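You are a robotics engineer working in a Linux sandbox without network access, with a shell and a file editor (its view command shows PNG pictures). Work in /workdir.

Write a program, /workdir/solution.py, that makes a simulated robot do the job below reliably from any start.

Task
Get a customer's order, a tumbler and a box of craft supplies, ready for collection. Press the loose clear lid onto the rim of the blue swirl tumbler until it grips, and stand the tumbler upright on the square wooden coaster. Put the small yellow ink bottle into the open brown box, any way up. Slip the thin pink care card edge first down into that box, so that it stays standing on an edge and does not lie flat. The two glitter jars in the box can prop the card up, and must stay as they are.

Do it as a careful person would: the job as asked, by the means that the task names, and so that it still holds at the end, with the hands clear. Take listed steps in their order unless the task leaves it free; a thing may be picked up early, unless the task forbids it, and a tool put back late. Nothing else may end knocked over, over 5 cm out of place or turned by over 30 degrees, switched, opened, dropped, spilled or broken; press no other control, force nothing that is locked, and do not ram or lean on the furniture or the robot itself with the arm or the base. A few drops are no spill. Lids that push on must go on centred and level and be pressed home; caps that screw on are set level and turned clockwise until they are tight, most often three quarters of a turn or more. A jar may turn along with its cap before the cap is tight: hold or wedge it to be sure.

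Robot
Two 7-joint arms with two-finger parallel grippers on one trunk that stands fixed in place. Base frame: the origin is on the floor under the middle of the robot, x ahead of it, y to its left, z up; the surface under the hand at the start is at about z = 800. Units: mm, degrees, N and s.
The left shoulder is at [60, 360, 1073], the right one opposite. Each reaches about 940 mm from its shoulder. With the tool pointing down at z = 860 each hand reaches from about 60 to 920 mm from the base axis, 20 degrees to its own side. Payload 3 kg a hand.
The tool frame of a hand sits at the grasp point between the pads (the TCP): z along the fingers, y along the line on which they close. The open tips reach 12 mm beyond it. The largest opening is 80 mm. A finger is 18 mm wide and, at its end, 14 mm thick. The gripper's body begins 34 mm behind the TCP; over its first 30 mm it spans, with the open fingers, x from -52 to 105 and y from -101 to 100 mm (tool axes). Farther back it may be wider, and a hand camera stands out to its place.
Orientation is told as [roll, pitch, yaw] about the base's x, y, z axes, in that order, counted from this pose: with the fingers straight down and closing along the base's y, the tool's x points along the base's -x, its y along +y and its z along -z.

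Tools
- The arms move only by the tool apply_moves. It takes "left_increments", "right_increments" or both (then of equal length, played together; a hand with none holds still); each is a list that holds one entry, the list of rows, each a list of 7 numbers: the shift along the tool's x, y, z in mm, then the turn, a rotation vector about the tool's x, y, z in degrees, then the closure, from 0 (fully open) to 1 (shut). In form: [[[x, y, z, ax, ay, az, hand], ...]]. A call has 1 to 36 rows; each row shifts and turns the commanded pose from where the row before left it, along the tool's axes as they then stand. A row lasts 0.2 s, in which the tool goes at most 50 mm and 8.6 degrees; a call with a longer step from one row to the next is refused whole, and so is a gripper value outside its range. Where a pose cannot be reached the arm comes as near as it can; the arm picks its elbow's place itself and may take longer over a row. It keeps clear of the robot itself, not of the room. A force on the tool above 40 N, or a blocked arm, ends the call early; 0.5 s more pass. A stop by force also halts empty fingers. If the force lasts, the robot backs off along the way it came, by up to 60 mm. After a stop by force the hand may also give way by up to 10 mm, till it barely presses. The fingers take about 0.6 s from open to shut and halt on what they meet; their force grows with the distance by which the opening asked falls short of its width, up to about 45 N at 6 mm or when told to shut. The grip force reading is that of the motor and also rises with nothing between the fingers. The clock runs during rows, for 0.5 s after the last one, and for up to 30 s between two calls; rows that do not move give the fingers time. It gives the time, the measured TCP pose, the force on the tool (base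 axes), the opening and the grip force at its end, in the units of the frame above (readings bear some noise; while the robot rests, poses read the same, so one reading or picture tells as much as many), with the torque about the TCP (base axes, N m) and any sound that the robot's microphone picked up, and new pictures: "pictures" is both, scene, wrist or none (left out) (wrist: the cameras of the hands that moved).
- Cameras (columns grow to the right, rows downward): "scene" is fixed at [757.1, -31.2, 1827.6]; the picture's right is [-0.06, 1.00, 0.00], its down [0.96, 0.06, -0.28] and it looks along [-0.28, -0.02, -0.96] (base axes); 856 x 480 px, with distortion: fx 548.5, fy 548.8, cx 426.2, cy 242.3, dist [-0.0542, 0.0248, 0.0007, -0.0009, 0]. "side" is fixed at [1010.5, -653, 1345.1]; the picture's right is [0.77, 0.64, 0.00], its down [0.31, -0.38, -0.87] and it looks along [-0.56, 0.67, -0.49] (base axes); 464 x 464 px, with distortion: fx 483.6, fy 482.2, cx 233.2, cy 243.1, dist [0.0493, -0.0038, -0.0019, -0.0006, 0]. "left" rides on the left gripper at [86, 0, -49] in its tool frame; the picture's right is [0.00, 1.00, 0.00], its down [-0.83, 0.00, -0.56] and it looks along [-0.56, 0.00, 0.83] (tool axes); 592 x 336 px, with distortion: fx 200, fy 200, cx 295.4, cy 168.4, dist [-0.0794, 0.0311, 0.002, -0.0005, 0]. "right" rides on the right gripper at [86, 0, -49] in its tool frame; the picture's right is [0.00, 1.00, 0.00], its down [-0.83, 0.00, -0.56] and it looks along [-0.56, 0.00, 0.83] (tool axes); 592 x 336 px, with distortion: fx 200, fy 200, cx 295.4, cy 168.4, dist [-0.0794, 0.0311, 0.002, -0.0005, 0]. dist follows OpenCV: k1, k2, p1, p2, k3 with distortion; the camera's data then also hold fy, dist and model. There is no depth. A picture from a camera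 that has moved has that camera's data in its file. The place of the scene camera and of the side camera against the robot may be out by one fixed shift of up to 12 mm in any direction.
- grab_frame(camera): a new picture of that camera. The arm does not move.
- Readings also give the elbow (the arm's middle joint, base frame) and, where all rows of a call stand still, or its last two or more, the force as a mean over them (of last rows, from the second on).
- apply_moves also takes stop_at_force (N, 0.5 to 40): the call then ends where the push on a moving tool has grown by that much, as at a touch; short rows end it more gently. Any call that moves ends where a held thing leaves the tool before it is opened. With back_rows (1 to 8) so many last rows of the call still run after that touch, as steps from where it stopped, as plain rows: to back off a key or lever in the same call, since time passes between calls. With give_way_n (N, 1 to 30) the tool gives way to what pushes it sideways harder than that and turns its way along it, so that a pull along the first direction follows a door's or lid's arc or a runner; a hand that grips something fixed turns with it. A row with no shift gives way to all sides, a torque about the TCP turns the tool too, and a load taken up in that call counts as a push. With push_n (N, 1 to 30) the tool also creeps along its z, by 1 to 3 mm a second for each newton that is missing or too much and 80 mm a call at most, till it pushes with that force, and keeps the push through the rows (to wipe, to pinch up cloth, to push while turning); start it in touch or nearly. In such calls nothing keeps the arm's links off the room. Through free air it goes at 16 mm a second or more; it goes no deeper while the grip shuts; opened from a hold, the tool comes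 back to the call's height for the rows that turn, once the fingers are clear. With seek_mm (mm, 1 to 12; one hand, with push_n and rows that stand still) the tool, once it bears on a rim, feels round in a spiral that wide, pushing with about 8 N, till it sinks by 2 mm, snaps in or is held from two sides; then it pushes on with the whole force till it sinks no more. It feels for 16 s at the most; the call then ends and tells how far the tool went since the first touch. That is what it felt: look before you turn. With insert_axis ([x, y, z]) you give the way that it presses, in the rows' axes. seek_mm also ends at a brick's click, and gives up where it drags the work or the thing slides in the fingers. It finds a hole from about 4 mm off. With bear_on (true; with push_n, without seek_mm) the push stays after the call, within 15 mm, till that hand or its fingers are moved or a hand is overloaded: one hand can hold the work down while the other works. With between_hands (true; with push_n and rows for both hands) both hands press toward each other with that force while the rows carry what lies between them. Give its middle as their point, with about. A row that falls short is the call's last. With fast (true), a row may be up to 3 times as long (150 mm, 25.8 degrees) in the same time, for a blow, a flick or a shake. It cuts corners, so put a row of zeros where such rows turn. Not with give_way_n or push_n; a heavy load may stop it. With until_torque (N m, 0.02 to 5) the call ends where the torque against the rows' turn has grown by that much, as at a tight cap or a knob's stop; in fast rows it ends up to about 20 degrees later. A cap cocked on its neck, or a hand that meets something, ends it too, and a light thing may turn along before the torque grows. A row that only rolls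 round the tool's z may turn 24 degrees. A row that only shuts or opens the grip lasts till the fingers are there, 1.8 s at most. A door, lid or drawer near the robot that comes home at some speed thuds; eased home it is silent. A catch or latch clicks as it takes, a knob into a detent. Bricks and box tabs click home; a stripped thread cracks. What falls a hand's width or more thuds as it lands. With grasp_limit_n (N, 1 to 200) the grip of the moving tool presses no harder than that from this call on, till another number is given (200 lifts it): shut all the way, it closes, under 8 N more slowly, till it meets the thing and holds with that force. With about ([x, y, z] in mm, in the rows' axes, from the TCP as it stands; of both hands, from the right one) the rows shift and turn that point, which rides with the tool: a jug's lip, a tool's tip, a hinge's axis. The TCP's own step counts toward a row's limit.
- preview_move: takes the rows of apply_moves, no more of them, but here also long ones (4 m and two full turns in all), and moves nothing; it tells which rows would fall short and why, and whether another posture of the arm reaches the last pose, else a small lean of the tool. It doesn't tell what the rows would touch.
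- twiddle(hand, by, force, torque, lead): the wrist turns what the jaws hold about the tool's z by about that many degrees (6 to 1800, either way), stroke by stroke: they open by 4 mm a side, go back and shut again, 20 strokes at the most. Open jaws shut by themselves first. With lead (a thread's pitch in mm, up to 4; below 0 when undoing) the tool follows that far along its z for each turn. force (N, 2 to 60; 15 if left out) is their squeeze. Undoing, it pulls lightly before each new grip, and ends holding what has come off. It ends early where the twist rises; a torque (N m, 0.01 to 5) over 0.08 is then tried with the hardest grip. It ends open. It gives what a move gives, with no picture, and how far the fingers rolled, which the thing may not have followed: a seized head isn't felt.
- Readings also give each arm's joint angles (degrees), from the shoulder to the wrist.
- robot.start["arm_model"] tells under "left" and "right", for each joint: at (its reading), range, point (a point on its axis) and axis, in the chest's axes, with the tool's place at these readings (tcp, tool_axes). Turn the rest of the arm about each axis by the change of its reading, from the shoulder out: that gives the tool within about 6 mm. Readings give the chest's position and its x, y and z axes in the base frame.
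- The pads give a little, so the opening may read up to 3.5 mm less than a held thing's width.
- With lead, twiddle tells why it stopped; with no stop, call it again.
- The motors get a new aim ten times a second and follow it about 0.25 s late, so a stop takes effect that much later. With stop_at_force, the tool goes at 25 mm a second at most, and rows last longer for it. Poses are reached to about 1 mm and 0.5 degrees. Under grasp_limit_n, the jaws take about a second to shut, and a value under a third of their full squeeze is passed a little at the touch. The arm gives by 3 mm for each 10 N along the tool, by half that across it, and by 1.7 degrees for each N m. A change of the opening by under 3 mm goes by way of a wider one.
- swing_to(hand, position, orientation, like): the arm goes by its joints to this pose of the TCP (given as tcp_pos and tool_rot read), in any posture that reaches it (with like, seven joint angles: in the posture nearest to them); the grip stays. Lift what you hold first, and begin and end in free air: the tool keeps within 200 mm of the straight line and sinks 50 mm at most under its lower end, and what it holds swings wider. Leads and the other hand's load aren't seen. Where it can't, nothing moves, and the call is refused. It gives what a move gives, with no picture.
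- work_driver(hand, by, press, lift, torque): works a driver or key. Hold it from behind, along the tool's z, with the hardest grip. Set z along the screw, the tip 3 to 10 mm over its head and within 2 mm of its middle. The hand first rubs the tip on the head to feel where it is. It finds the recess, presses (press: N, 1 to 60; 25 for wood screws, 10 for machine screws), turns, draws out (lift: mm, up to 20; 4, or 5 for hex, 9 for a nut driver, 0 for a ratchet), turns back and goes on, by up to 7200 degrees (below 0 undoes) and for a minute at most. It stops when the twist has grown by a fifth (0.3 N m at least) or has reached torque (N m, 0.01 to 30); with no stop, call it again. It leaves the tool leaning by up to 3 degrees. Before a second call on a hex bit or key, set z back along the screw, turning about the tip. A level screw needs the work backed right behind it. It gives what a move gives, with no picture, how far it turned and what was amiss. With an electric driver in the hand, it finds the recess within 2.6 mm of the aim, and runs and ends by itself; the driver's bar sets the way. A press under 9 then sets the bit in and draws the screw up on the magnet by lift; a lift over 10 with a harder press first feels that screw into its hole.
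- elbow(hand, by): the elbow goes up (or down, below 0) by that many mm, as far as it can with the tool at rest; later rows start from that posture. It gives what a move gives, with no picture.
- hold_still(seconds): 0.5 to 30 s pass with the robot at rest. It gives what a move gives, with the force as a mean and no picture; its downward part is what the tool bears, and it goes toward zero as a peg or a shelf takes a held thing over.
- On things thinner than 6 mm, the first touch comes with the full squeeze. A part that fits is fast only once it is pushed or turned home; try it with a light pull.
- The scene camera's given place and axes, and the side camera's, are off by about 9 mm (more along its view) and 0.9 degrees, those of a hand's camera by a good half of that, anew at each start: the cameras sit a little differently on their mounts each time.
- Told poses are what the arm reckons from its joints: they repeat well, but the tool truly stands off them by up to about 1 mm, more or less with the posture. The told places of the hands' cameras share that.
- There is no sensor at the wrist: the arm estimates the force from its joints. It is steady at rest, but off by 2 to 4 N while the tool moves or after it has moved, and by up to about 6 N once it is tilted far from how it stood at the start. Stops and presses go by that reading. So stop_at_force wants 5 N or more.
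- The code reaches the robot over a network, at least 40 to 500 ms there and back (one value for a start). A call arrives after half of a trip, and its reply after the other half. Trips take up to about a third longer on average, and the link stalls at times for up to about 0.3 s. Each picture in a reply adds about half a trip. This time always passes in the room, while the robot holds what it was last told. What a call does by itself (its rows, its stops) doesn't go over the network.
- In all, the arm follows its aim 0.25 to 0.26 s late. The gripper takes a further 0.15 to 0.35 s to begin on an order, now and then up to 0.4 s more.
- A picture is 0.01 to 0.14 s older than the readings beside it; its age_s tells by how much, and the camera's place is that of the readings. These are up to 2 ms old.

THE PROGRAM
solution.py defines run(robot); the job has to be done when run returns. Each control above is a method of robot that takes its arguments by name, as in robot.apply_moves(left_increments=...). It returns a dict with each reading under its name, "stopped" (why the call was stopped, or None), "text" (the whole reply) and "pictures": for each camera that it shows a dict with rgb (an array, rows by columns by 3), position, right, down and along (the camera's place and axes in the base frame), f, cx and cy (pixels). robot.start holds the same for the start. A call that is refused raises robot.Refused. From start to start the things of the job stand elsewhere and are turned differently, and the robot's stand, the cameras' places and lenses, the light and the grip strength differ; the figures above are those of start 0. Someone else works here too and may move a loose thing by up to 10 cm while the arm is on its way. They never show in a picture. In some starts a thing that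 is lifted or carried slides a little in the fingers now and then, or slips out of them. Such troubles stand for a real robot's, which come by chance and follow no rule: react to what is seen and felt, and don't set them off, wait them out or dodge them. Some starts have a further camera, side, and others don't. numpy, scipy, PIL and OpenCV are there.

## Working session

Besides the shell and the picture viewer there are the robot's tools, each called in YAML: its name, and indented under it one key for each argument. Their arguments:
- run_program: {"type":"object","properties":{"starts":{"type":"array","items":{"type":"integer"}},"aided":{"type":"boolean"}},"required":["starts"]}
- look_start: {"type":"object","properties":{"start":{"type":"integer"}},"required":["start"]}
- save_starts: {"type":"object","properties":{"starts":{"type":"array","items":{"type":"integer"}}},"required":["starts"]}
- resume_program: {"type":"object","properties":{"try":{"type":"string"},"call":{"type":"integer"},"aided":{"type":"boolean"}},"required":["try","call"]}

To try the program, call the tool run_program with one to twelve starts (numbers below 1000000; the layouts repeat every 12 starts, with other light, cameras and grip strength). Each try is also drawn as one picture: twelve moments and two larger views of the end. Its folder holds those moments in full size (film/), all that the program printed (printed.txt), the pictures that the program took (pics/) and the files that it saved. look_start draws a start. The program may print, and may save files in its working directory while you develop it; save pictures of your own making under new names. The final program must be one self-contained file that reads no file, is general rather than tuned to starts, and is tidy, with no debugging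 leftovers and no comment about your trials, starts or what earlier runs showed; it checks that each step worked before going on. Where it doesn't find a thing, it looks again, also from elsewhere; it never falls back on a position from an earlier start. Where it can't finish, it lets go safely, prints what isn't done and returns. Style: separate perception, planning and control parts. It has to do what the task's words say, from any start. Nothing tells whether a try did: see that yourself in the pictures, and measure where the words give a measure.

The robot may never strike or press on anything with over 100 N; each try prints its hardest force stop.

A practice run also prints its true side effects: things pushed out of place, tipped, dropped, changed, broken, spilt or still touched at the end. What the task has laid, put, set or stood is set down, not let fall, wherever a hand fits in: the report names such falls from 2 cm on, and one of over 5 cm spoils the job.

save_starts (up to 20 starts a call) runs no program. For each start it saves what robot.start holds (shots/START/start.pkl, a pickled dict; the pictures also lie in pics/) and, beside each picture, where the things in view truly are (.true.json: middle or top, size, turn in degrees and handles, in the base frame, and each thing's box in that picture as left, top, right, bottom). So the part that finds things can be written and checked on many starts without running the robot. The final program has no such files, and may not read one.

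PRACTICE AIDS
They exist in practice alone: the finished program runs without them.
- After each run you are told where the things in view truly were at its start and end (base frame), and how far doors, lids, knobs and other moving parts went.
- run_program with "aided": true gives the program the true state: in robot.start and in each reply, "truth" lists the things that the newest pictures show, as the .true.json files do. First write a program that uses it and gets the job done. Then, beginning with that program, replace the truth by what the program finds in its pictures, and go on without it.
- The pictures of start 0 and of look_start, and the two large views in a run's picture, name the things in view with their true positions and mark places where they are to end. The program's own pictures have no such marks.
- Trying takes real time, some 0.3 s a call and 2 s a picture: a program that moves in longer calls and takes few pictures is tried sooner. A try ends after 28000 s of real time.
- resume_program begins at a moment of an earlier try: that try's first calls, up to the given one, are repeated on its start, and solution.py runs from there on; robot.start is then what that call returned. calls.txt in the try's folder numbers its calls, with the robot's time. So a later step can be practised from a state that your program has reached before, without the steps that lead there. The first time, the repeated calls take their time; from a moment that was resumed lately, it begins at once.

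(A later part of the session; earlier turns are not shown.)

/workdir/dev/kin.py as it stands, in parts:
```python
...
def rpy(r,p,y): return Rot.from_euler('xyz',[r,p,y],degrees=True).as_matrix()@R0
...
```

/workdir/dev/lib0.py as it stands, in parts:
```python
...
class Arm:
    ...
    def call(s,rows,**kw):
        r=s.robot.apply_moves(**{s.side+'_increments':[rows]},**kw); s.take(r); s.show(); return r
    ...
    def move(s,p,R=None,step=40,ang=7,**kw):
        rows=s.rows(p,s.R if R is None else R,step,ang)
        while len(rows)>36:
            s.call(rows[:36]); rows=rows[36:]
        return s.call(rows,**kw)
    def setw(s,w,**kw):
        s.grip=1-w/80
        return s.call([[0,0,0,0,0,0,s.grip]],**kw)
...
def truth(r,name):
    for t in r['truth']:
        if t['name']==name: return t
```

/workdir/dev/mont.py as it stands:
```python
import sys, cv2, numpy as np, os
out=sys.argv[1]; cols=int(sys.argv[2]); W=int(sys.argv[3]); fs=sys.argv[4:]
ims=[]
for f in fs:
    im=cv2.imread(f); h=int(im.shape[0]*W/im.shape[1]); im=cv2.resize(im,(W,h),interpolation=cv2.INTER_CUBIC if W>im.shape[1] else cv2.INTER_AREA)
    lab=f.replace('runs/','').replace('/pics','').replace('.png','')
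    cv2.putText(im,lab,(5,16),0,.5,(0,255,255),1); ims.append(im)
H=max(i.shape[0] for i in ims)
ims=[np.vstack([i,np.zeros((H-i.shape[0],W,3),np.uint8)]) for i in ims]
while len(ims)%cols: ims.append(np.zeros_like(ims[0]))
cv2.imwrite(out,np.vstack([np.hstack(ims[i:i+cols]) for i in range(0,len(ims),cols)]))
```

```bash
cd /workdir; grep -v "^left_\|^right_\|^chest" runs/003_start4/printed.txt | cut -c1-250 | head -60; ls runs/003_start4/pics/*left.png;  P=runs/003_start4/pics; python3 dev/mont.py dev/m.png 2 888 $(ls $P/*left.png | sed -n 2,9p)
```

```text
right t 1.7 [ 500.1 -399.9 1249.3] [0.2, 0.0, 0.1] F [-0.5  0.4  0.5] T [-0.05, -0.11, -0.06] w 80.0 0.1 q [0.6, -20.8, -4.7, 114.2, -1.5, 86.5, -3.8] None []
left t 4.4 [ 500.3  -49.5 1000.2] [-0.4, -45.2, 0.5] F [2.2 0.7 1.4] T [0.06, 0.25, 0.06] w 80.0 0.1 q [19.1, 7.9, 28.1, 127.6, -76.4, 35.4, 108.3] None []
left t 6.4 [514.3 -49.4 900.3] [0.7, -44.7, -0.5] F [1.9 0.7 2.1] T [0.02, 0.21, 0.09] w 80.0 0.0 q [86.3, 27.1, -45.2, 124.8, -72.5, 14.6, 117.6] None []
left t 9.6 [533.7 -51.  842.4] [0.1, -45.1, -0.1] F [ 1.5 -0.5  1.9] T [0.13, 0.18, 0.05] w 80.0 0.1 q [92.5, 45.6, -54.9, 120.8, -62.9, 0.8, 119.7] None []
left t 10.7 [532.1 -49.2 855.4] [-0.6, -44.8, 0.2] F [2.3 0.2 0.3] T [0.13, 0.2, 0.09] w 80.0 0.1 q [94.1, 44.1, -56.6, 122.6, -59.4, 0.0, 115.6] None []
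left t 12.1 [500.2 -50.  949.6] [0.1, -45.0, -0.1] F [ 3.6  0.3 -0.8] T [0.16, 0.14, 0.04] w 80.0 0.1 q [110.2, 29.3, -68.2, 131.3, -47.6, 9.7, 97.6] None []
left t 14.2 [539.9 -50.3 899.8] [-0.1, -0.1, 0.1] F [ 0.7 -1.6  0.2] T [0.22, 0.2, -0.09] w 80.0 0.1 q [54.9, 27.1, -15.4, 108.7, 9.8, 45.4, 34.3] None []
left t 15.8 [540.2 -49.6 840.6] [-0.1, -0.2, 0.2] F [-0.3 -0.2  0.7] T [0.03, -0.01, -0.12] w 80.0 0.0 q [53.4, 33.2, -13.5, 108.9, 11.6, 39.1, 33.2] None []
left t 16.8 [540.5 -49.7 839.5] [0.3, 0.0, -0.2] F [ 0.3 -0.2  0.2] T [0.13, 0.0, -0.2] w 80.0 0.0 q [53.4, 33.5, -13.5, 108.5, 11.3, 39.6, 33.1] None []
left t 18.3 [539.7 -51.2 821.5] [-0.2, 0.1, -0.2] F [ 0.5 -0.7  0.1] T [0.18, 0.0, -0.05] w 80.0 0.1 q [52.7, 35.4, -12.6, 108.3, 12.3, 37.6, 32.4] None []
left t 19.9 [539.8 -51.1 821.8] [-0.2, 0.1, -0.2] F [ 0.4 -0.8 -0.4] T [0.19, -0.01, -0.05] w 74.3 13.2 q [52.7, 35.4, -12.6, 108.3, 12.3, 37.6, 32.4] None []
time_s: 19.9
left joints allow a turn about the tool's z of: [280.0, -110.0]
left t 21.9 [539.6 -50.1 899.4] [0.3, 0.0, 0.3] F [ 0.6 -1.5 -0.1] T [0.12, 0.13, -0.07] w 74.3 13.0 q [54.1, 27.1, -14.5, 108.6, 8.8, 45.6, 35.2] None []
{'name': 'tumbler lid', 'centre': [540.0, -50.0, 885.0], 'size': [75.0, 73.0, 15.0], 'yaw': -90.0, 'tilt': 0, 'foot_top_z': [877.0, 893.0]}
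left t 23.8 [ 540.4  -48.7 1079.2] [-0.2, 0.3, -0.1] F [ 1.5 -1.4  0. ] T [0.21, 0.19, -0.06] w 74.3 13.3 q [53.8, 14.5, -15.0, 98.7, 4.4, 67.4, 37.4] None []
left t 26.2 [ 538.8 -249.9 1080. ] [-0.1, -0.2, -0.1] F [ 1.3 -1.7 -0.7] T [0.23, 0.16, -0.06] w 74.3 13.4 q [54.8, 58.8, -10.6, 25.8, 9.0, 95.6, 50.1] None []
left t 27.2 [ 537.9 -251.2 1078.4] [-0.1, -0.2, 0.0] F [ 1.9 -0.5 -0.9] T [0.18, 0.09, 0.0] w 74.3 14.1 q [54.9, 58.9, -10.6, 26.0, 9.0, 95.4, 50.3] None []
{'name': 'tumbler lid', 'centre': [538.0, -251.0, 1064.0], 'size': [75.0, 73.0, 15.0], 'yaw': -90.0, 'tilt': 0, 'foot_top_z': [1057.0, 1072.0]}
left t 28.3 [ 537.8 -252.2 1077.3] [-0.1, -0.2, 0.0] F [ 2.3 -1.1 -0.2] T [0.21, 0.21, -0.11] w 74.3 13.6 q [55.0, 58.9, -10.6, 26.1, 9.0, 95.2, 50.3] None []
left t 29.8 [ 536.  -254.6 1072.9] [-0.1, -0.2, 0.0] F [ 0.2 -2.4  0.5] T [0.29, 0.1, -0.09] w 74.3 13.2 q [55.0, 60.3, -10.5, 24.1, 9.1, 95.8, 50.6] None []
left t 31.3 [ 535.1 -257.5 1068.7] [-0.1, -0.2, 0.0] F [ 0.1 -1.8 -0.3] T [0.25, -0.04, 0.09] w 74.3 12.7 q [55.4, 58.9, -10.0, 27.4, 8.4, 93.8, 50.7] None []
time_s: 31.3
left hand out of reach, approached as far as the arm can: row 4 (row 4: the arm is stretched; short by 3.0 mm and 0.0 degrees)
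left joints allow a turn about the tool's z of: [260.0, -70.0]
{'name': 'tumbler lid', 'centre': [535.0, -257.0, 1055.0], 'size': [75.0, 73.0, 15.0], 'yaw': -90.0, 'tilt': 0, 'foot_top_z': [1047.0, 1062.0]}
left t 32.9 [ 535.1 -257.4 1068.6] [-0.1, -0.2, 0.0] F [ 0.  -1.6  0.1] T [0.24, -0.08, 0.07] w 80.0 0.1 q [55.3, 58.9, -10.0, 27.4, 8.4, 93.9, 50.7] None [('heard', 'thud')]
left t 33.9 [ 533.9 -258.2 1067.5] [0.0, -0.2, 0.0] F [ 0.2 -2.3  0.7] T [0.33, -0.07, 0.06] w 80.0 0.0 q [55.5, 58.8, -10.0, 27.6, 8.4, 93.7, 50.8] None []
{'name': 'tumbler lid', 'centre': [532.0, -246.0, 807.0], 'size': [75.0, 73.0, 15.0], 'yaw': 103.0, 'tilt': 180, 'foot_top_z': [800.0, 815.0]}
left t 35.6 [ 534.  -258.2 1067.7] [0.0, -0.2, 0.0] F [ 0.1 -2.3  0.6] T [0.35, -0.05, 0.08] w 0.0 13.6 q [55.5, 58.8, -10.0, 27.6, 8.4, 93.7, 50.8] None []
left t 43.5 [ 534.  -258.2 1067.7] [0.0, -0.2, 0.0] F [-0.3 -2.5  1.3] T [0.36, -0.14, 0.06] w 0.0 13.5 q [55.5, 58.8, -10.0, 27.6, 8.4, 93.7, 50.8] None []
left t 45.6 [ 534.  -258.2 1067.7] [0.0, -0.2, 0.0] F [-0.3 -2.6  1.4] T [0.34, -0.13, 0.08] w 0.0 13.7 q [55.5, 58.8, -10.0, 27.6, 8.4, 93.7, 50.8] None []
time_s: 45.6
left joints allow a turn about the tool's z of: [10.0, -70.0]
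{'name': 'tumbler lid', 'centre': [532.0, -246.0, 807.0], 'size': [75.0, 73.0, 15.0], 'yaw': 103.0, 'tilt': 180, 'foot_top_z': [800.0, 815.0]}
left t 47.1 [ 533.9 -257.9 1066.2] [0.0, -0.2, 0.0] F [ 0.9 -2.5  2.2] T [0.32, 0.07, -0.01] w 0.0 13.5 q [55.1, 56.9, -7.9, 31.2, 6.5, 92.0, 51.0] None []
['stopped', 'text', 'time_s', 'truth', 'pictures'] {'name': 'tumbler lid', 'centre': [532.0, -246.0, 807.0], 'size': [75.0, 73.0, 15.0], 'yaw': 103.0, 'tilt': 180, 'foot_top_z': [800.0, 815.0]}
left t 48.4 [ 534.  -257.9 1064.5] [0.0, -0.2, 0.0] F [ 0.8 -2.7  2.2] T [0.39, 0.03, 0.04] w 0.0 13.2 q [55.3, 56.1, -8.0, 33.0, 6.5, 91.0, 50.9] None []
['stopped', 'text', 'time_s', 'truth', 'pictures'] {'name': 'tumbler lid', 'centre': [532.0, -246.0, 807.0], 'size': [75.0, 73.0, 15.0], 'yaw': 103.0, 'tilt': 180, 'foot_top_z': [800.0, 815.0]}
left t 49.7 [ 534.2 -257.9 1063.5] [0.0, -0.2, 0.0] F [ 1.  -2.7  1.8] T [0.32, 0.05, -0.01] w 0.0 13.8 q [55.4, 55.7, -8.0, 33.8, 6.5, 90.6, 50.9] None []
['stopped', 'text', 'time_s', 'truth', 'pictures'] {'name': 'tumbler lid', 'centre': [532.0, -246.0, 807.0], 'size': [75.0, 73.0, 15.0], 'yaw': 103.0, 'tilt': 180, 'foot_top_z': [800.0, 815.0]}
left t 51.0 [ 534.3 -257.9 1061.9] [-0.1, -0.2, 0.0] F [ 0.3 -3.2  2.2] T [0.41, 0.01, -0.01] w 0.0 13.4 q [55.5, 55.3, -8.0, 34.9, 6.5, 89.9, 50.8] None []
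['stopped', 'text', 'time_s', 'truth', 'pictures'] {'name': 'tumbler lid', 'centre': [532.0, -246.0, 807.0], 'size': [75.0, 73.0, 15.0], 'yaw': 103.0, 'tilt': 180, 'foot_top_z': [800.0, 815.0]}
left t 52.3 [ 534.1 -257.7 1060.3] [0.0, -0.2, 0.0] F [ 0.1 -3.3  2.1] T [0.37, -0.03, -0.04] w 0.0 13.4 q [55.5, 54.9, -8.1, 35.8, 6.5, 89.5, 50.8] None []
['stopped', 'text', 'time_s', 'truth', 'pictures'] {'name': 'tumbler lid', 'centre': [532.0, -246.0, 807.0], 'size': [75.0, 73.0, 15.0], 'yaw': 103.0, 'tilt': 180, 'foot_top_z': [800.0, 815.0]}
left t 53.6 [ 534.2 -257.5 1058.8] [0.0, -0.2, 0.0] F [ 0.  -3.6  1.7] T [0.45, -0.11, 0.04] w 0.0 14.0 q [55.6, 54.5, -8.1, 36.8, 6.5, 88.9, 50.7] None []
['stopped', 'text', 'time_s', 'truth', 'pictures'] {'name': 'tumbler lid', 'centre': [532.0, -246.0, 807.0], 'size': [75.0, 73.0, 15.0], 'yaw': 103.0, 'tilt': 180, 'foot_top_z': [800.0, 815.0]}
left t 54.9 [ 534.3 -257.6 1057.4] [0.0, -0.2, 0.0] F [ 0.3 -3.4  0.9] T [0.44, -0.09, 0.03] w 0.0 13.8 q [55.7, 54.2, -8.1, 37.4, 6.5, 88.5, 50.7] None []
['stopped', 'text', 'time_s', 'truth', 'pictures'] {'name': 'tumbler lid', 'centre': [532.0, -246.0, 807.0], 'size': [75.0, 73.0, 15.0], 'yaw': 103.0, 'tilt': 180, 'foot_top_z': [800.0, 815.0]}
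left t 56.2 [ 534.5 -257.5 1055.6] [-0.1, -0.2, 0.0] F [ 0.2 -3.3  1.5] T [0.46, -0.15, 0.11] w 0.0 13.6 q [55.7, 54.0, -8.1, 38.1, 6.4, 88.0, 50.7] None []
['stopped', 'text', 'time_s', 'truth', 'pictures'] {'name': 'tumbler lid', 'centre': [532.0, -246.0, 807.0], 'size': [75.0, 73.0, 15.0], 'yaw': 103.0, 'tilt': 180, 'foot_top_z': [800.0, 815.0]}
left t 57.5 [ 534.5 -258.3 1054.3] [0.0, -0.2, 0.0] F [-0.6 -2.   1.8] T [0.26, -0.17, 0.08] w 0.0 13.5 q [55.7, 54.3, -8.1, 37.8, 6.4, 88.1, 50.7] None []
['stopped', 'text', 'time_s', 'truth', 'pictures'] {'name': 'tumbler lid', 'centre': [532.0, -246.0, 807.0], 'size': [75.0, 73.0, 15.0], 'yaw': 103.0, 'tilt': 180, 'foot_top_z': [800.0, 815.0]}
left t 58.8 [ 534.5 -258.3 1053.1] [0.0, -0.2, 0.0] F [-0.5 -2.1  2.1] T [0.19, -0.14, 0.04] w 0.0 13.4 q [55.8, 54.0, -8.1, 38.5, 6.4, 87.7, 50.7] None []
['stopped', 'text', 'time_s', 'truth', 'pictures'] {'name': 'tumbler lid', 'centre': [532.0, -246.0, 807.0], 'size': [75.0, 73.0, 15.0], 'yaw': 103.0, 'tilt': 180, 'foot_top_z': [800.0, 815.0]}
left t 59.7 [ 534.3 -259.3 1052.8] [-0.1, -0.2, 0.0] F [-0.5 -2.1  2.2] T [0.27, -0.16, 0.04] w 0.0 13.7 q [55.7, 54.6, -8.0, 37.4, 6.4, 88.1, 50.8] None []
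{'name': 'tumbler lid', 'centre': [532.0, -246.0, 807.0], 'size': [75.0, 73.0, 15.0], 'yaw': 103.0, 'tilt': 180, 'foot_top_z': [800.0, 815.0]}
runs/003_start4/pics/000_left.png
runs/003_start4/pics/003_left.png
runs/003_start4/pics/005_left.png
runs/003_start4/pics/006_left.png
runs/003_start4/pics/009_left.png
runs/003_start4/pics/010_left.png
runs/003_start4/pics/012_left.png
runs/003_start4/pics/014_left.png
runs/003_start4/pics/015_left.png
runs/003_start4/pics/016_left.png
runs/003_start4/pics/017_left.png
runs/003_start4/pics/018_left.png
runs/003_start4/pics/021_left.png
runs/003_start4/pics/023_left.png
runs/003_start4/pics/024_left.png
runs/003_start4/pics/028_left.png
runs/003_start4/pics/041_left.png
```

View /workdir/dev/m.png

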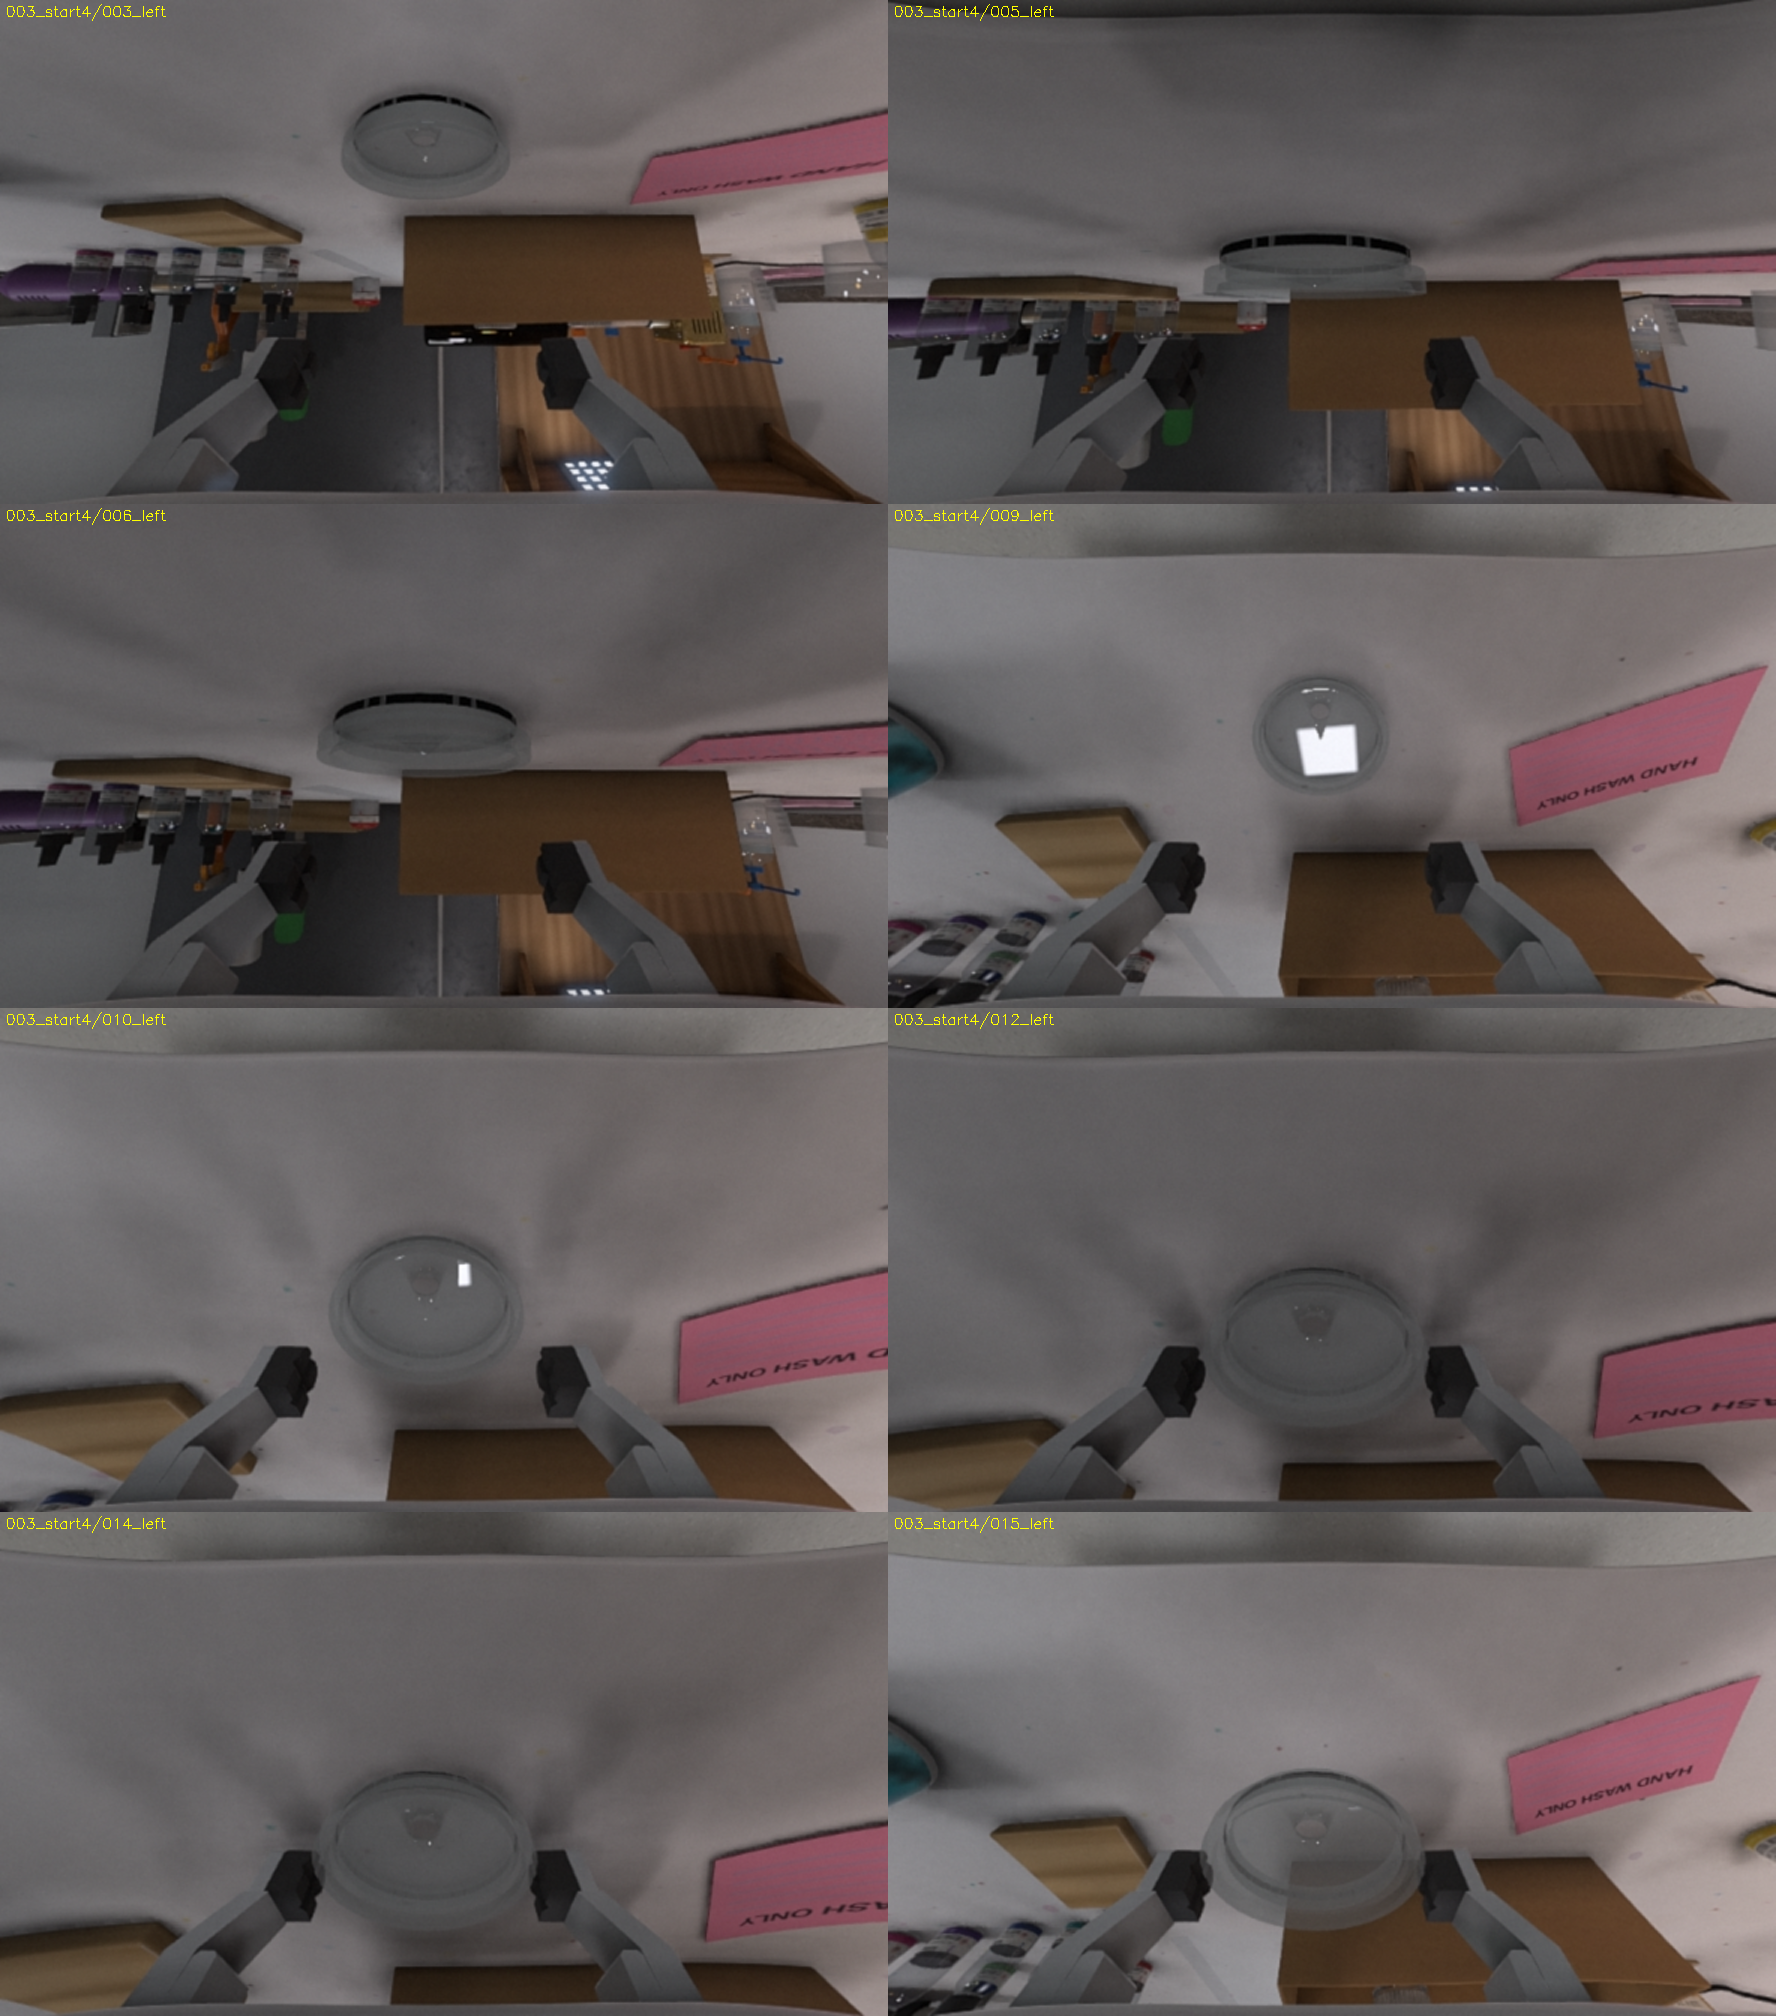

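```bash
cd /workdir; cat > dev/t2.py <<'E'
import sys; sys.path.insert(0,'dev')
from kin import *
import cv2, json
np.set_printoptions(precision=2,suppress=True,linewidth=160)
for s in range(20):
    d=pickle.load(open(f'shots/{s}/start.pkl','rb'))
    for side in ('left','right'):
        c=d['pictures'][side]; R=rpy(*d[side+'_tool_rot']); p=np.array(d[side+'_tcp_pos'])
        print(s,side,R.T@(c['position']-p),R.T@c['along'],R.T@c['right'],c['f'],c['fy'],c['cx'],c['cy'],c['dist'])
ims=[]
for n in ('005','006'):
    im=cv2.imread(f'runs/003_start4/pics/{n}_left.png')
    y0=140 if n=='005' else 110
    c=im[y0:y0+80,195:375].astype(float); c=np.clip((c-20)*2,0,255).astype(np.uint8)
    ims.append(cv2.resize(c,None,fx=8,fy=8,interpolation=cv2.INTER_CUBIC))
cv2.imwrite('dev/m.png',np.vstack(ims))
E
python3 dev/t2.py
```

```text
0 left [ 86.2  -0.7 -49. ] [-0.56 -0.    0.83] [-0.  1.  0.] 200.0 200.0 295.4 168.4 [-0.08  0.03  0.   -0.    0.  ]
0 right [ 85.5   0.7 -48.4] [-0.56 -0.    0.83] [-0.  1.  0.] 200.0 200.0 295.4 168.4 [-0.08  0.03  0.   -0.    0.  ]
1 left [ 86.1  -0.6 -48.6] [-0.56  0.    0.83] [-0.  1. -0.] 200.0 200.0 295.4 168.4 [-0.08  0.03  0.   -0.    0.  ]
1 right [ 86.2    0.72 -48.5 ] [-0.56  0.    0.83] [-0.  1. -0.] 200.0 200.0 295.4 168.4 [-0.08  0.03  0.   -0.    0.  ]
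2 left [ 85.4    0.45 -48.3 ] [-0.56  0.    0.83] [ 0.  1. -0.] 200.0 200.0 295.4 168.4 [-0.08  0.03  0.   -0.    0.  ]
2 right [ 86.68  -0.6  -48.55] [-0.56  0.    0.83] [ 0.  1. -0.] 200.0 200.0 295.4 168.4 [-0.08  0.03  0.   -0.    0.  ]
3 left [ 85.1  -0.2 -48.4] [-0.56  0.    0.83] [0. 1. 0.] 200.0 200.0 295.4 168.4 [-0.08  0.03  0.   -0.    0.  ]
3 right [ 86.4    0.06 -48.5 ] [-0.56  0.    0.83] [ 0.  1. -0.] 200.0 200.0 295.4 168.4 [-0.08  0.03  0.   -0.    0.  ]
4 left [ 85.9  -0.5 -48.7] [-0.56 -0.    0.83] [-0.  1.  0.] 200.0 200.0 295.4 168.4 [-0.08  0.03  0.   -0.    0.  ]
4 right [ 86.2   0.4 -48.8] [-0.56 -0.    0.83] [-0.  1.  0.] 200.0 200.0 295.4 168.4 [-0.08  0.03  0.   -0.    0.  ]
5 left [ 85.5    0.45 -48.3 ] [-0.56  0.    0.83] [-0.  1. -0.] 200.0 200.0 295.4 168.4 [-0.08  0.03  0.   -0.    0.  ]
5 right [ 86.7  -0.3 -48.5] [-0.56 -0.    0.83] [-0.  1. -0.] 200.0 200.0 295.4 168.4 [-0.08  0.03  0.   -0.    0.  ]
6 left [ 85.38   0.15 -48.65] [-0.56 -0.    0.83] [-0.  1. -0.] 200.0 200.0 295.4 168.4 [-0.08  0.03  0.   -0.    0.  ]
6 right [ 86.7  -0.4 -48.7] [-0.56  0.    0.83] [-0.  1. -0.] 200.0 200.0 295.4 168.4 [-0.08  0.03  0.   -0.    0.  ]
7 left [ 85.6  -0.1 -48.6] [-0.56 -0.    0.83] [-0.  1. -0.] 200.0 200.0 295.4 168.4 [-0.08  0.03  0.   -0.    0.  ]
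7 right [ 86.48   0.05 -48.45] [-0.56 -0.    0.83] [-0.  1.  0.] 200.0 200.0 295.4 168.4 [-0.08  0.03  0.   -0.    0.  ]
8 left [ 86.1   -0.66 -48.6 ] [-0.56 -0.    0.83] [-0.  1.  0.] 200.0 200.0 295.4 168.4 [-0.08  0.03  0.   -0.    0.  ]
8 right [ 86.1   0.4 -48.4] [-0.56 -0.    0.83] [-0.  1.  0.] 200.0 200.0 295.4 168.4 [-0.08  0.03  0.   -0.    0.  ]
9 left [ 86.7  -0.2 -48.5] [-0.56 -0.    0.83] [0. 1. 0.] 200.0 200.0 295.4 168.4 [-0.08  0.03  0.   -0.    0.  ]
9 right [ 85.7   0.  -48.6] [-0.56  0.    0.83] [0. 1. 0.] 200.0 200.0 295.4 168.4 [-0.08  0.03  0.   -0.    0.  ]
10 left [ 86.4   0.4 -48.7] [-0.56  0.    0.83] [-0.  1. -0.] 200.0 200.0 295.4 168.4 [-0.08  0.03  0.   -0.    0.  ]
10 right [ 85.3    0.05 -48.7 ] [-0.56 -0.    0.83] [0. 1. 0.] 200.0 200.0 295.4 168.4 [-0.08  0.03  0.   -0.    0.  ]
11 left [ 86.4  -0.3 -48.5] [-0.56  0.    0.83] [ 0.  1. -0.] 200.0 200.0 295.4 168.4 [-0.08  0.03  0.   -0.    0.  ]
11 right [ 85.4   0.4 -48.6] [-0.56  0.    0.83] [ 0.  1. -0.] 200.0 200.0 295.4 168.4 [-0.08  0.03  0.   -0.    0.  ]
12 left [ 86.3  -0.4 -48.4] [-0.56  0.    0.83] [ 0.  1. -0.] 200.0 200.0 295.4 168.4 [-0.08  0.03  0.   -0.    0.  ]
12 right [ 85.8   0.8 -48.9] [-0.56  0.    0.83] [0. 1. 0.] 200.0 200.0 295.4 168.4 [-0.08  0.03  0.   -0.    0.  ]
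13 left [ 86.28   0.6  -48.45] [-0.56 -0.    0.83] [-0.  1. -0.] 200.0 200.0 295.4 168.4 [-0.08  0.03  0.   -0.    0.  ]
13 right [ 86.1  -0.3 -48.9] [-0.56 -0.    0.83] [-0.  1.  0.] 200.0 200.0 295.4 168.4 [-0.08  0.03  0.   -0.    0.  ]
14 left [ 86.7  -0.2 -48.5] [-0.56 -0.    0.83] [-0.  1.  0.] 200.0 200.0 295.4 168.4 [-0.08  0.03  0.   -0.    0.  ]
14 right [ 85.5   0.2 -48.5] [-0.56 -0.    0.83] [-0.  1.  0.] 200.0 200.0 295.4 168.4 [-0.08  0.03  0.   -0.    0.  ]
15 left [ 86.6   -0.13 -48.5 ] [-0.56  0.    0.83] [ 0.  1. -0.] 200.0 200.0 295.4 168.4 [-0.08  0.03  0.   -0.    0.  ]
15 right [ 85.5  -0.3 -48.7] [-0.56  0.    0.83] [ 0.  1. -0.] 200.0 200.0 295.4 168.4 [-0.08  0.03  0.   -0.    0.  ]
16 left [ 86.5   0.  -48.4] [-0.56  0.    0.83] [0. 1. 0.] 200.0 200.0 295.4 168.4 [-0.08  0.03  0.   -0.    0.  ]
16 right [ 85.5  -0.3 -49. ] [-0.56  0.    0.83] [0. 1. 0.] 200.0 200.0 295.4 168.4 [-0.08  0.03  0.   -0.    0.  ]
17 left [ 86.3    0.15 -48.6 ] [-0.56 -0.    0.83] [0. 1. 0.] 200.0 200.0 295.4 168.4 [-0.08  0.03  0.   -0.    0.  ]
17 right [ 85.6   -0.35 -48.5 ] [-0.56  0.    0.83] [0. 1. 0.] 200.0 200.0 295.4 168.4 [-0.08  0.03  0.   -0.    0.  ]
18 left [ 86.7   0.  -48.3] [-0.56 -0.    0.83] [-0.  1.  0.] 200.0 200.0 295.4 168.4 [-0.08  0.03  0.   -0.    0.  ]
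18 right [ 85.42  -0.1  -48.65] [-0.56 -0.    0.83] [-0.  1.  0.] 200.0 200.0 295.4 168.4 [-0.08  0.03  0.   -0.    0.  ]
19 left [ 85.5   0.1 -48.6] [-0.56 -0.    0.83] [-0.  1. -0.] 200.0 200.0 295.4 168.4 [-0.08  0.03  0.   -0.    0.  ]
19 right [ 86.4  -0.1 -48.6] [-0.56  0.    0.83] [-0.  1. -0.] 200.0 200.0 295.4 168.4 [-0.08  0.03  0.   -0.    0.  ]
```

View /workdir/dev/m.png

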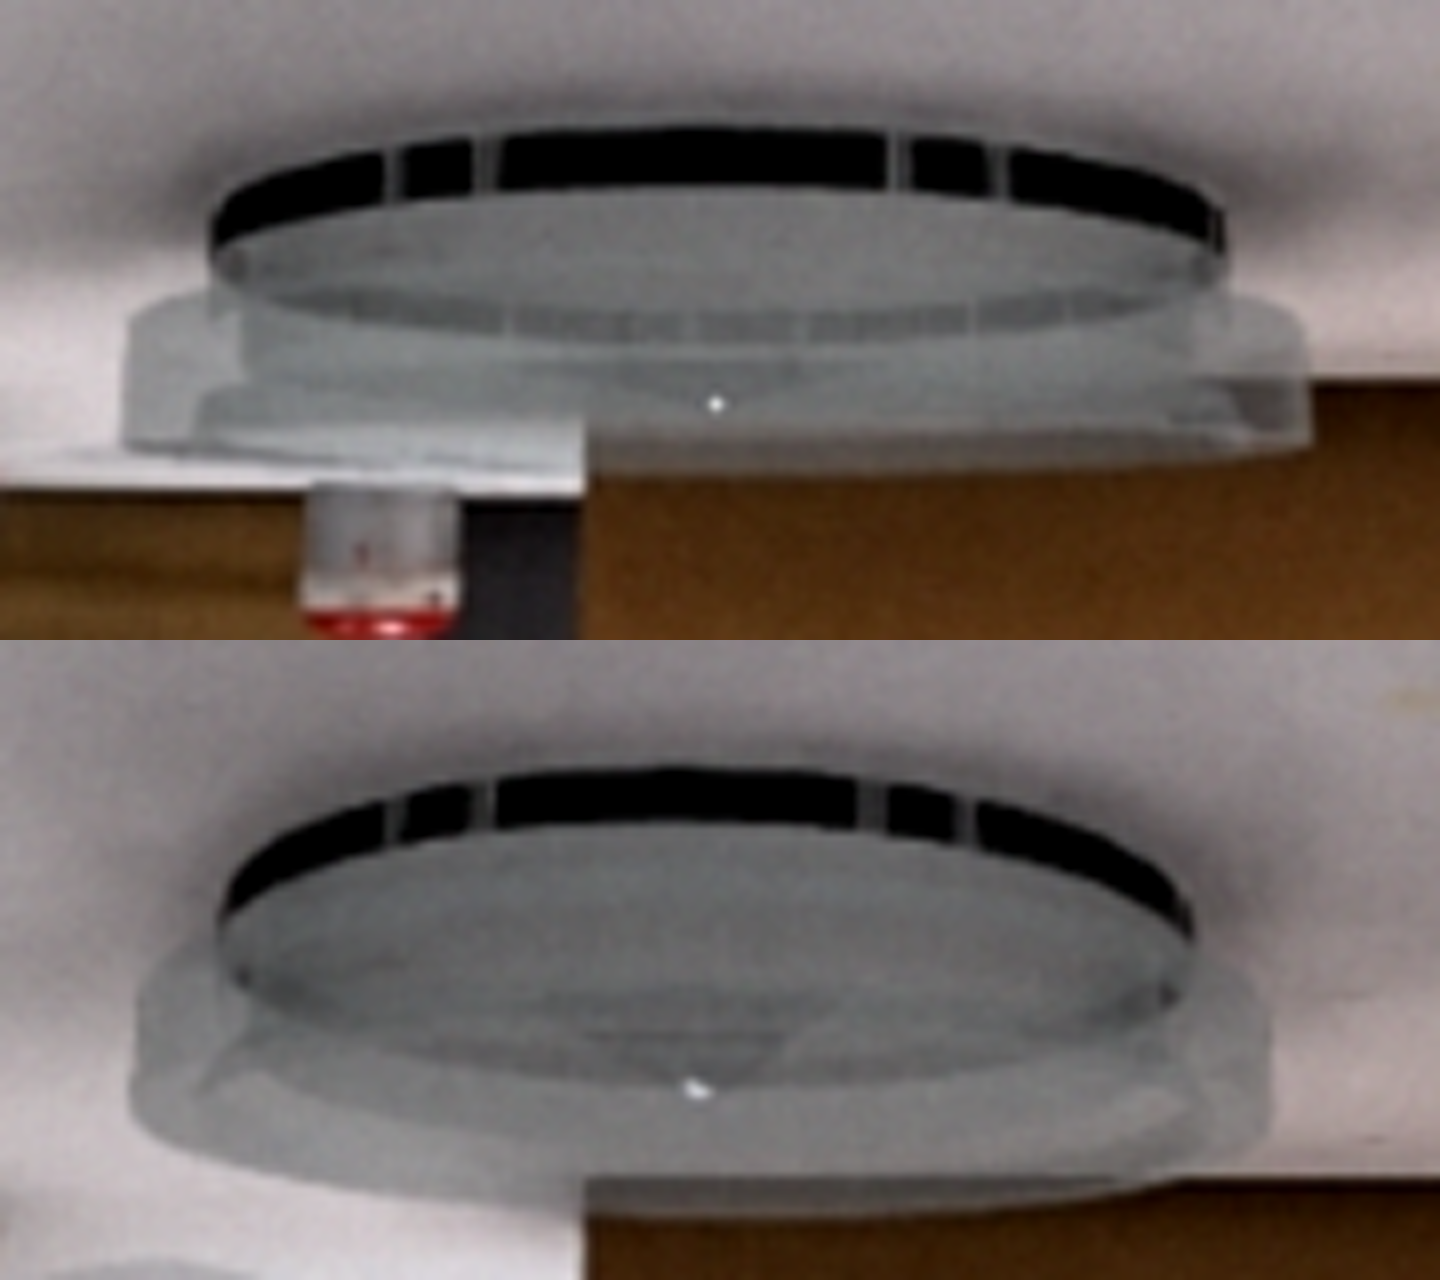

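```bash
cd /workdir; cat >> dev/lib0.py <<'E'
def tr(r,name):
    t=truth(r,name)
    print('   TRUE',name,t and (t['centre'],t['yaw'],t['tilt'],t['foot_top_z']))
    return t
def fine(A,p,R=None,**kw):
    R=A.R if R is None else R
    A.move(p,R,step=20); return A.move(p,R,**kw)
E
cat dev/lib0.py > solution.py; cat >> solution.py <<'E'
def run(robot):
    L=Arm(robot,'left'); A=Arm(robot,'right'); D=rpy(0,0,0)
    A.move([540,-50,1100],D,pictures='wrist')
    A.move([540,-50,900],D,pictures='wrist')
    fine(A,[540,-50,840],D,pictures='wrist')
    A.move([540,-50,821],D,step=5,stop_at_force=6)
    r=A.setw(0,grasp_limit_n=15,pictures='wrist')
    A.move([540,-50,1080],D,pictures='wrist')
    A.move([539,-324,1080],D,pictures='wrist')
    fine(A,[539,-324,1047],D,pictures='both')
    tr(A.r,'tumbler lid')
    r=A.move([539,-324,1025],D,step=2,stop_at_force=6,pictures='both'); print(r['text'])
    tr(A.r,'tumbler lid')
    robot.grab_frame(camera='side')
    for i in range(10):
        r=A.call([[0,0,1.0,0,0,0,1],[0,0,0,0,0,0,1],[0,0,0,0,0,0,1]]); tr(r,'tumbler lid')
        if r['stopped'] or A.f[2]>10: break
    A.setw(80,pictures='wrist')
    A.move([539,-324,1060],D,step=10,pictures='both')
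    tr(A.r,'tumbler lid')
    A.setw(0,grasp_limit_n=200)
    r=A.move([539,-324,1015],D,step=2,stop_at_force=6,pictures='both'); print(r['text'])
    tr(A.r,'tumbler lid')
    for i in range(12):
        r=A.call([[0,0,1.5,0,0,0,1],[0,0,0,0,0,0,1],[0,0,0,0,0,0,1]]); tr(r,'tumbler lid')
        if r['stopped'] or A.f[2]>32: break
    A.move([539,-324,1060],D,step=10,pictures='both')
    tr(A.r,'tumbler lid')
    robot.grab_frame(camera='side')
E
```

```text
(no output)
```

run_program:
  starts: [4]
  aided: true

```text
start 4: the program ran to its end; ended at 51 s after 34 calls; force stops 0; side effects: none; picture: runs/004_start4/film.png
truly, at the start (base frame, mm): blue swirl tumbler middle [539.0, -324.0, 908.0], turned -177.0 degrees; wooden coaster middle [654.0, -236.0, 806.0], turned -85.0 degrees; yellow ink bottle middle [620.0, 290.0, 843.0], turned 0.0 degrees; packing box middle [700.0, 50.0, 844.0], turned -90.0 degrees; care card middle [560.0, 140.0, 801.0], turned -66.0 degrees; gift carton top [700.0, 50.0, 804.0], turned -90.0 degrees; ink bottle cap middle [620.0, 290.0, 873.0], turned 0.0 degrees; lid middle [700.0, 95.0, 887.0], turned -90.0 degrees; lid middle [700.0, 5.0, 887.0], turned -90.0 degrees; turner switch middle [900.0, 354.0, 941.0], turned to -12.0 degrees (shut -12.0, open 12.0); glitter jar middle [700.0, 95.0, 847.0], turned -90.0 degrees; ink bottle cap middle [765.0, -246.0, 873.0], turned -86.0 degrees; ink bottle cap middle [761.0, -301.0, 873.0], turned -71.0 degrees; ink bottle cap middle [760.0, -358.0, 873.0], turned -70.0 degrees; drive socket middle [900.0, 303.0, 896.0], turned to 0.0 degrees (shut 0.0, open 360.0)
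truly, at the end (base frame, mm): blue swirl tumbler middle [540.0, -324.0, 908.0], turned -177.0 degrees; wooden coaster middle [654.0, -236.0, 806.0], turned -85.0 degrees; yellow ink bottle middle [620.0, 290.0, 843.0], turned 0.0 degrees; packing box middle [700.0, 50.0, 844.0], turned -90.0 degrees; care card middle [560.0, 140.0, 801.0], turned -66.0 degrees; gift carton top [700.0, 50.0, 804.0], turned -90.0 degrees; tumbler lid middle [539.0, -324.0, 1018.0], turned -90.0 degrees; ink bottle cap middle [761.0, -301.0, 873.0], turned -71.0 degrees; ink bottle cap middle [760.0, -358.0, 873.0], turned -70.0 degrees; ink bottle cap middle [765.0, -246.0, 873.0], turned -86.0 degrees; ink bottle cap middle [763.0, -419.0, 873.0], turned -90.0 degrees; teal ink bottle middle [761.0, -301.0, 843.0], turned -71.0 degrees; blue ink bottle middle [760.0, -358.0, 843.0], turned -70.0 degrees; ink bottle cap middle [762.0, -476.0, 873.0], turned -106.0 degrees; white ink bottle middle [765.0, -246.0, 843.0], turned -86.0 degrees; purple ink bottle middle [763.0, -419.0, 843.0], turned -90.0 degrees
truly, parts that move: turner switch turns from -12 (shut) to 12 (open) degrees: -12 at the start, -12 to -12 on the way, -12 at the end; drive socket turns from 0 (shut) to 360 (open) degrees: 0 at the start, 0 to 0 on the way, 0 at the end
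 -323.7 1037.3] [0.0, 0.0, 0.0] F [-1.5 -0.4  7.6] T [-0.04, 0.0, -0.05] w 0.0 18.0 q [3.8, -9.2, 0.5, 134.4, 0.1, 54.8, 4.2] None []
   TRUE tumbler lid ([539.0, -324.0, 1018.0], -90.0, 0, [1010.0, 1025.0])
right t 38.5 [ 539.  -323.6 1037.3] [0.0, 0.0, 0.0] F [-2.  -0.3  9.5] T [-0.08, 0.03, -0.05] w 0.0 17.7 q [3.8, -9.2, 0.5, 134.4, 0.1, 54.8, 4.3] None []
   TRUE tumbler lid ([539.0, -324.0, 1018.0], -90.0, 0, [1010.0, 1025.0])
right t 39.8 [ 539.2 -323.7 1037.4] [0.0, 0.0, 0.0] F [-2.6 -0.3 13.6] T [-0.09, 0.08, -0.02] w 0.0 18.3 q [3.8, -9.1, 0.5, 134.3, 0.0, 54.8, 4.3] None []
   TRUE tumbler lid ([540.0, -324.0, 1018.0], -90.0, 0, [1010.0, 1025.0])
right t 41.1 [ 538.9 -323.7 1037.4] [0.0, -0.2, 0.0] F [-2.4 -0.9 17.3] T [-0.08, 0.05, -0.03] w 0.0 18.1 q [3.8, -9.2, 0.5, 134.5, 0.0, 54.6, 4.3] None []
   TRUE tumbler lid ([539.0, -324.0, 1018.0], -90.0, 0, [1010.0, 1025.0])
right t 42.4 [ 539.4 -323.6 1037.4] [-0.1, -0.1, 0.0] F [-3.5 -0.4 18.6] T [-0.12, 0.14, -0.06] w 0.0 17.5 q [3.8, -9.1, 0.5, 134.3, 0.0, 54.7, 4.3] None []
   TRUE tumbler lid ([540.0, -324.0, 1018.0], -90.0, 0, [1010.0, 1025.0])
right t 43.7 [ 539.3 -323.5 1037.4] [-0.1, -0.2, 0.0] F [-3.9 -0.7 22.4] T [-0.13, 0.15, -0.06] w 0.0 18.0 q [3.8, -9.1, 0.5, 134.4, 0.0, 54.6, 4.3] None []
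   TRUE tumbler lid ([540.0, -324.0, 1018.0], -90.0, 0, [1010.0, 1025.0])
right t 45.0 [ 539.2 -323.8 1037.4] [0.0, -0.2, 0.0] F [-3.5  0.3 24. ] T [-0.08, 0.16, -0.09] w 0.0 18.2 q [3.8, -9.1, 0.5, 134.4, 0.1, 54.5, 4.2] None []
   TRUE tumbler lid ([540.0, -324.0, 1018.0], -90.0, 0, [1010.0, 1025.0])
right t 46.3 [ 539.4 -323.4 1037.4] [-0.1, -0.2, 0.0] F [-4.8 -0.3 28.4] T [-0.21, 0.21, 0.0] w 0.0 17.9 q [3.8, -9.1, 0.5, 134.4, 0.0, 54.5, 4.3] None []
   TRUE tumbler lid ([540.0, -324.0, 1018.0], -90.0, 0, [1010.0, 1025.0])
right t 47.6 [ 539.4 -323.7 1037.4] [0.0, -0.3, 0.0] F [-5.   0.9 30.3] T [-0.23, 0.21, 0.0] w 0.0 17.8 q [3.8, -9.1, 0.5, 134.4, 0.1, 54.5, 4.2] None []
   TRUE tumbler lid ([540.0, -324.0, 1018.0], -90.0, 0, [1010.0, 1025.0])
right t 48.9 [ 539.8 -323.5 1037.3] [-0.1, -0.3, 0.0] F [-5.8  0.  34.3] T [-0.3, 0.28, -0.01] w 0.0 17.7 q [3.8, -9.0, 0.5, 134.3, 0.0, 54.4, 4.3] None []
   TRUE tumbler lid ([540.0, -324.0, 1018.0], -90.0, 0, [1010.0, 1025.0])
right t 50.2 [ 537.8 -324.9 1043.6] [0.0, 0.0, 0.0] F [0.8 0.  0.9] T [-0.12, 0.15, 0.01] w 0.0 17.7 q [3.8, -9.9, 0.4, 134.1, 0.1, 55.8, 4.2] None []
   TRUE tumbler lid ([539.0, -324.0, 1018.0], -90.0, 0, [1010.0, 1025.0])
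```

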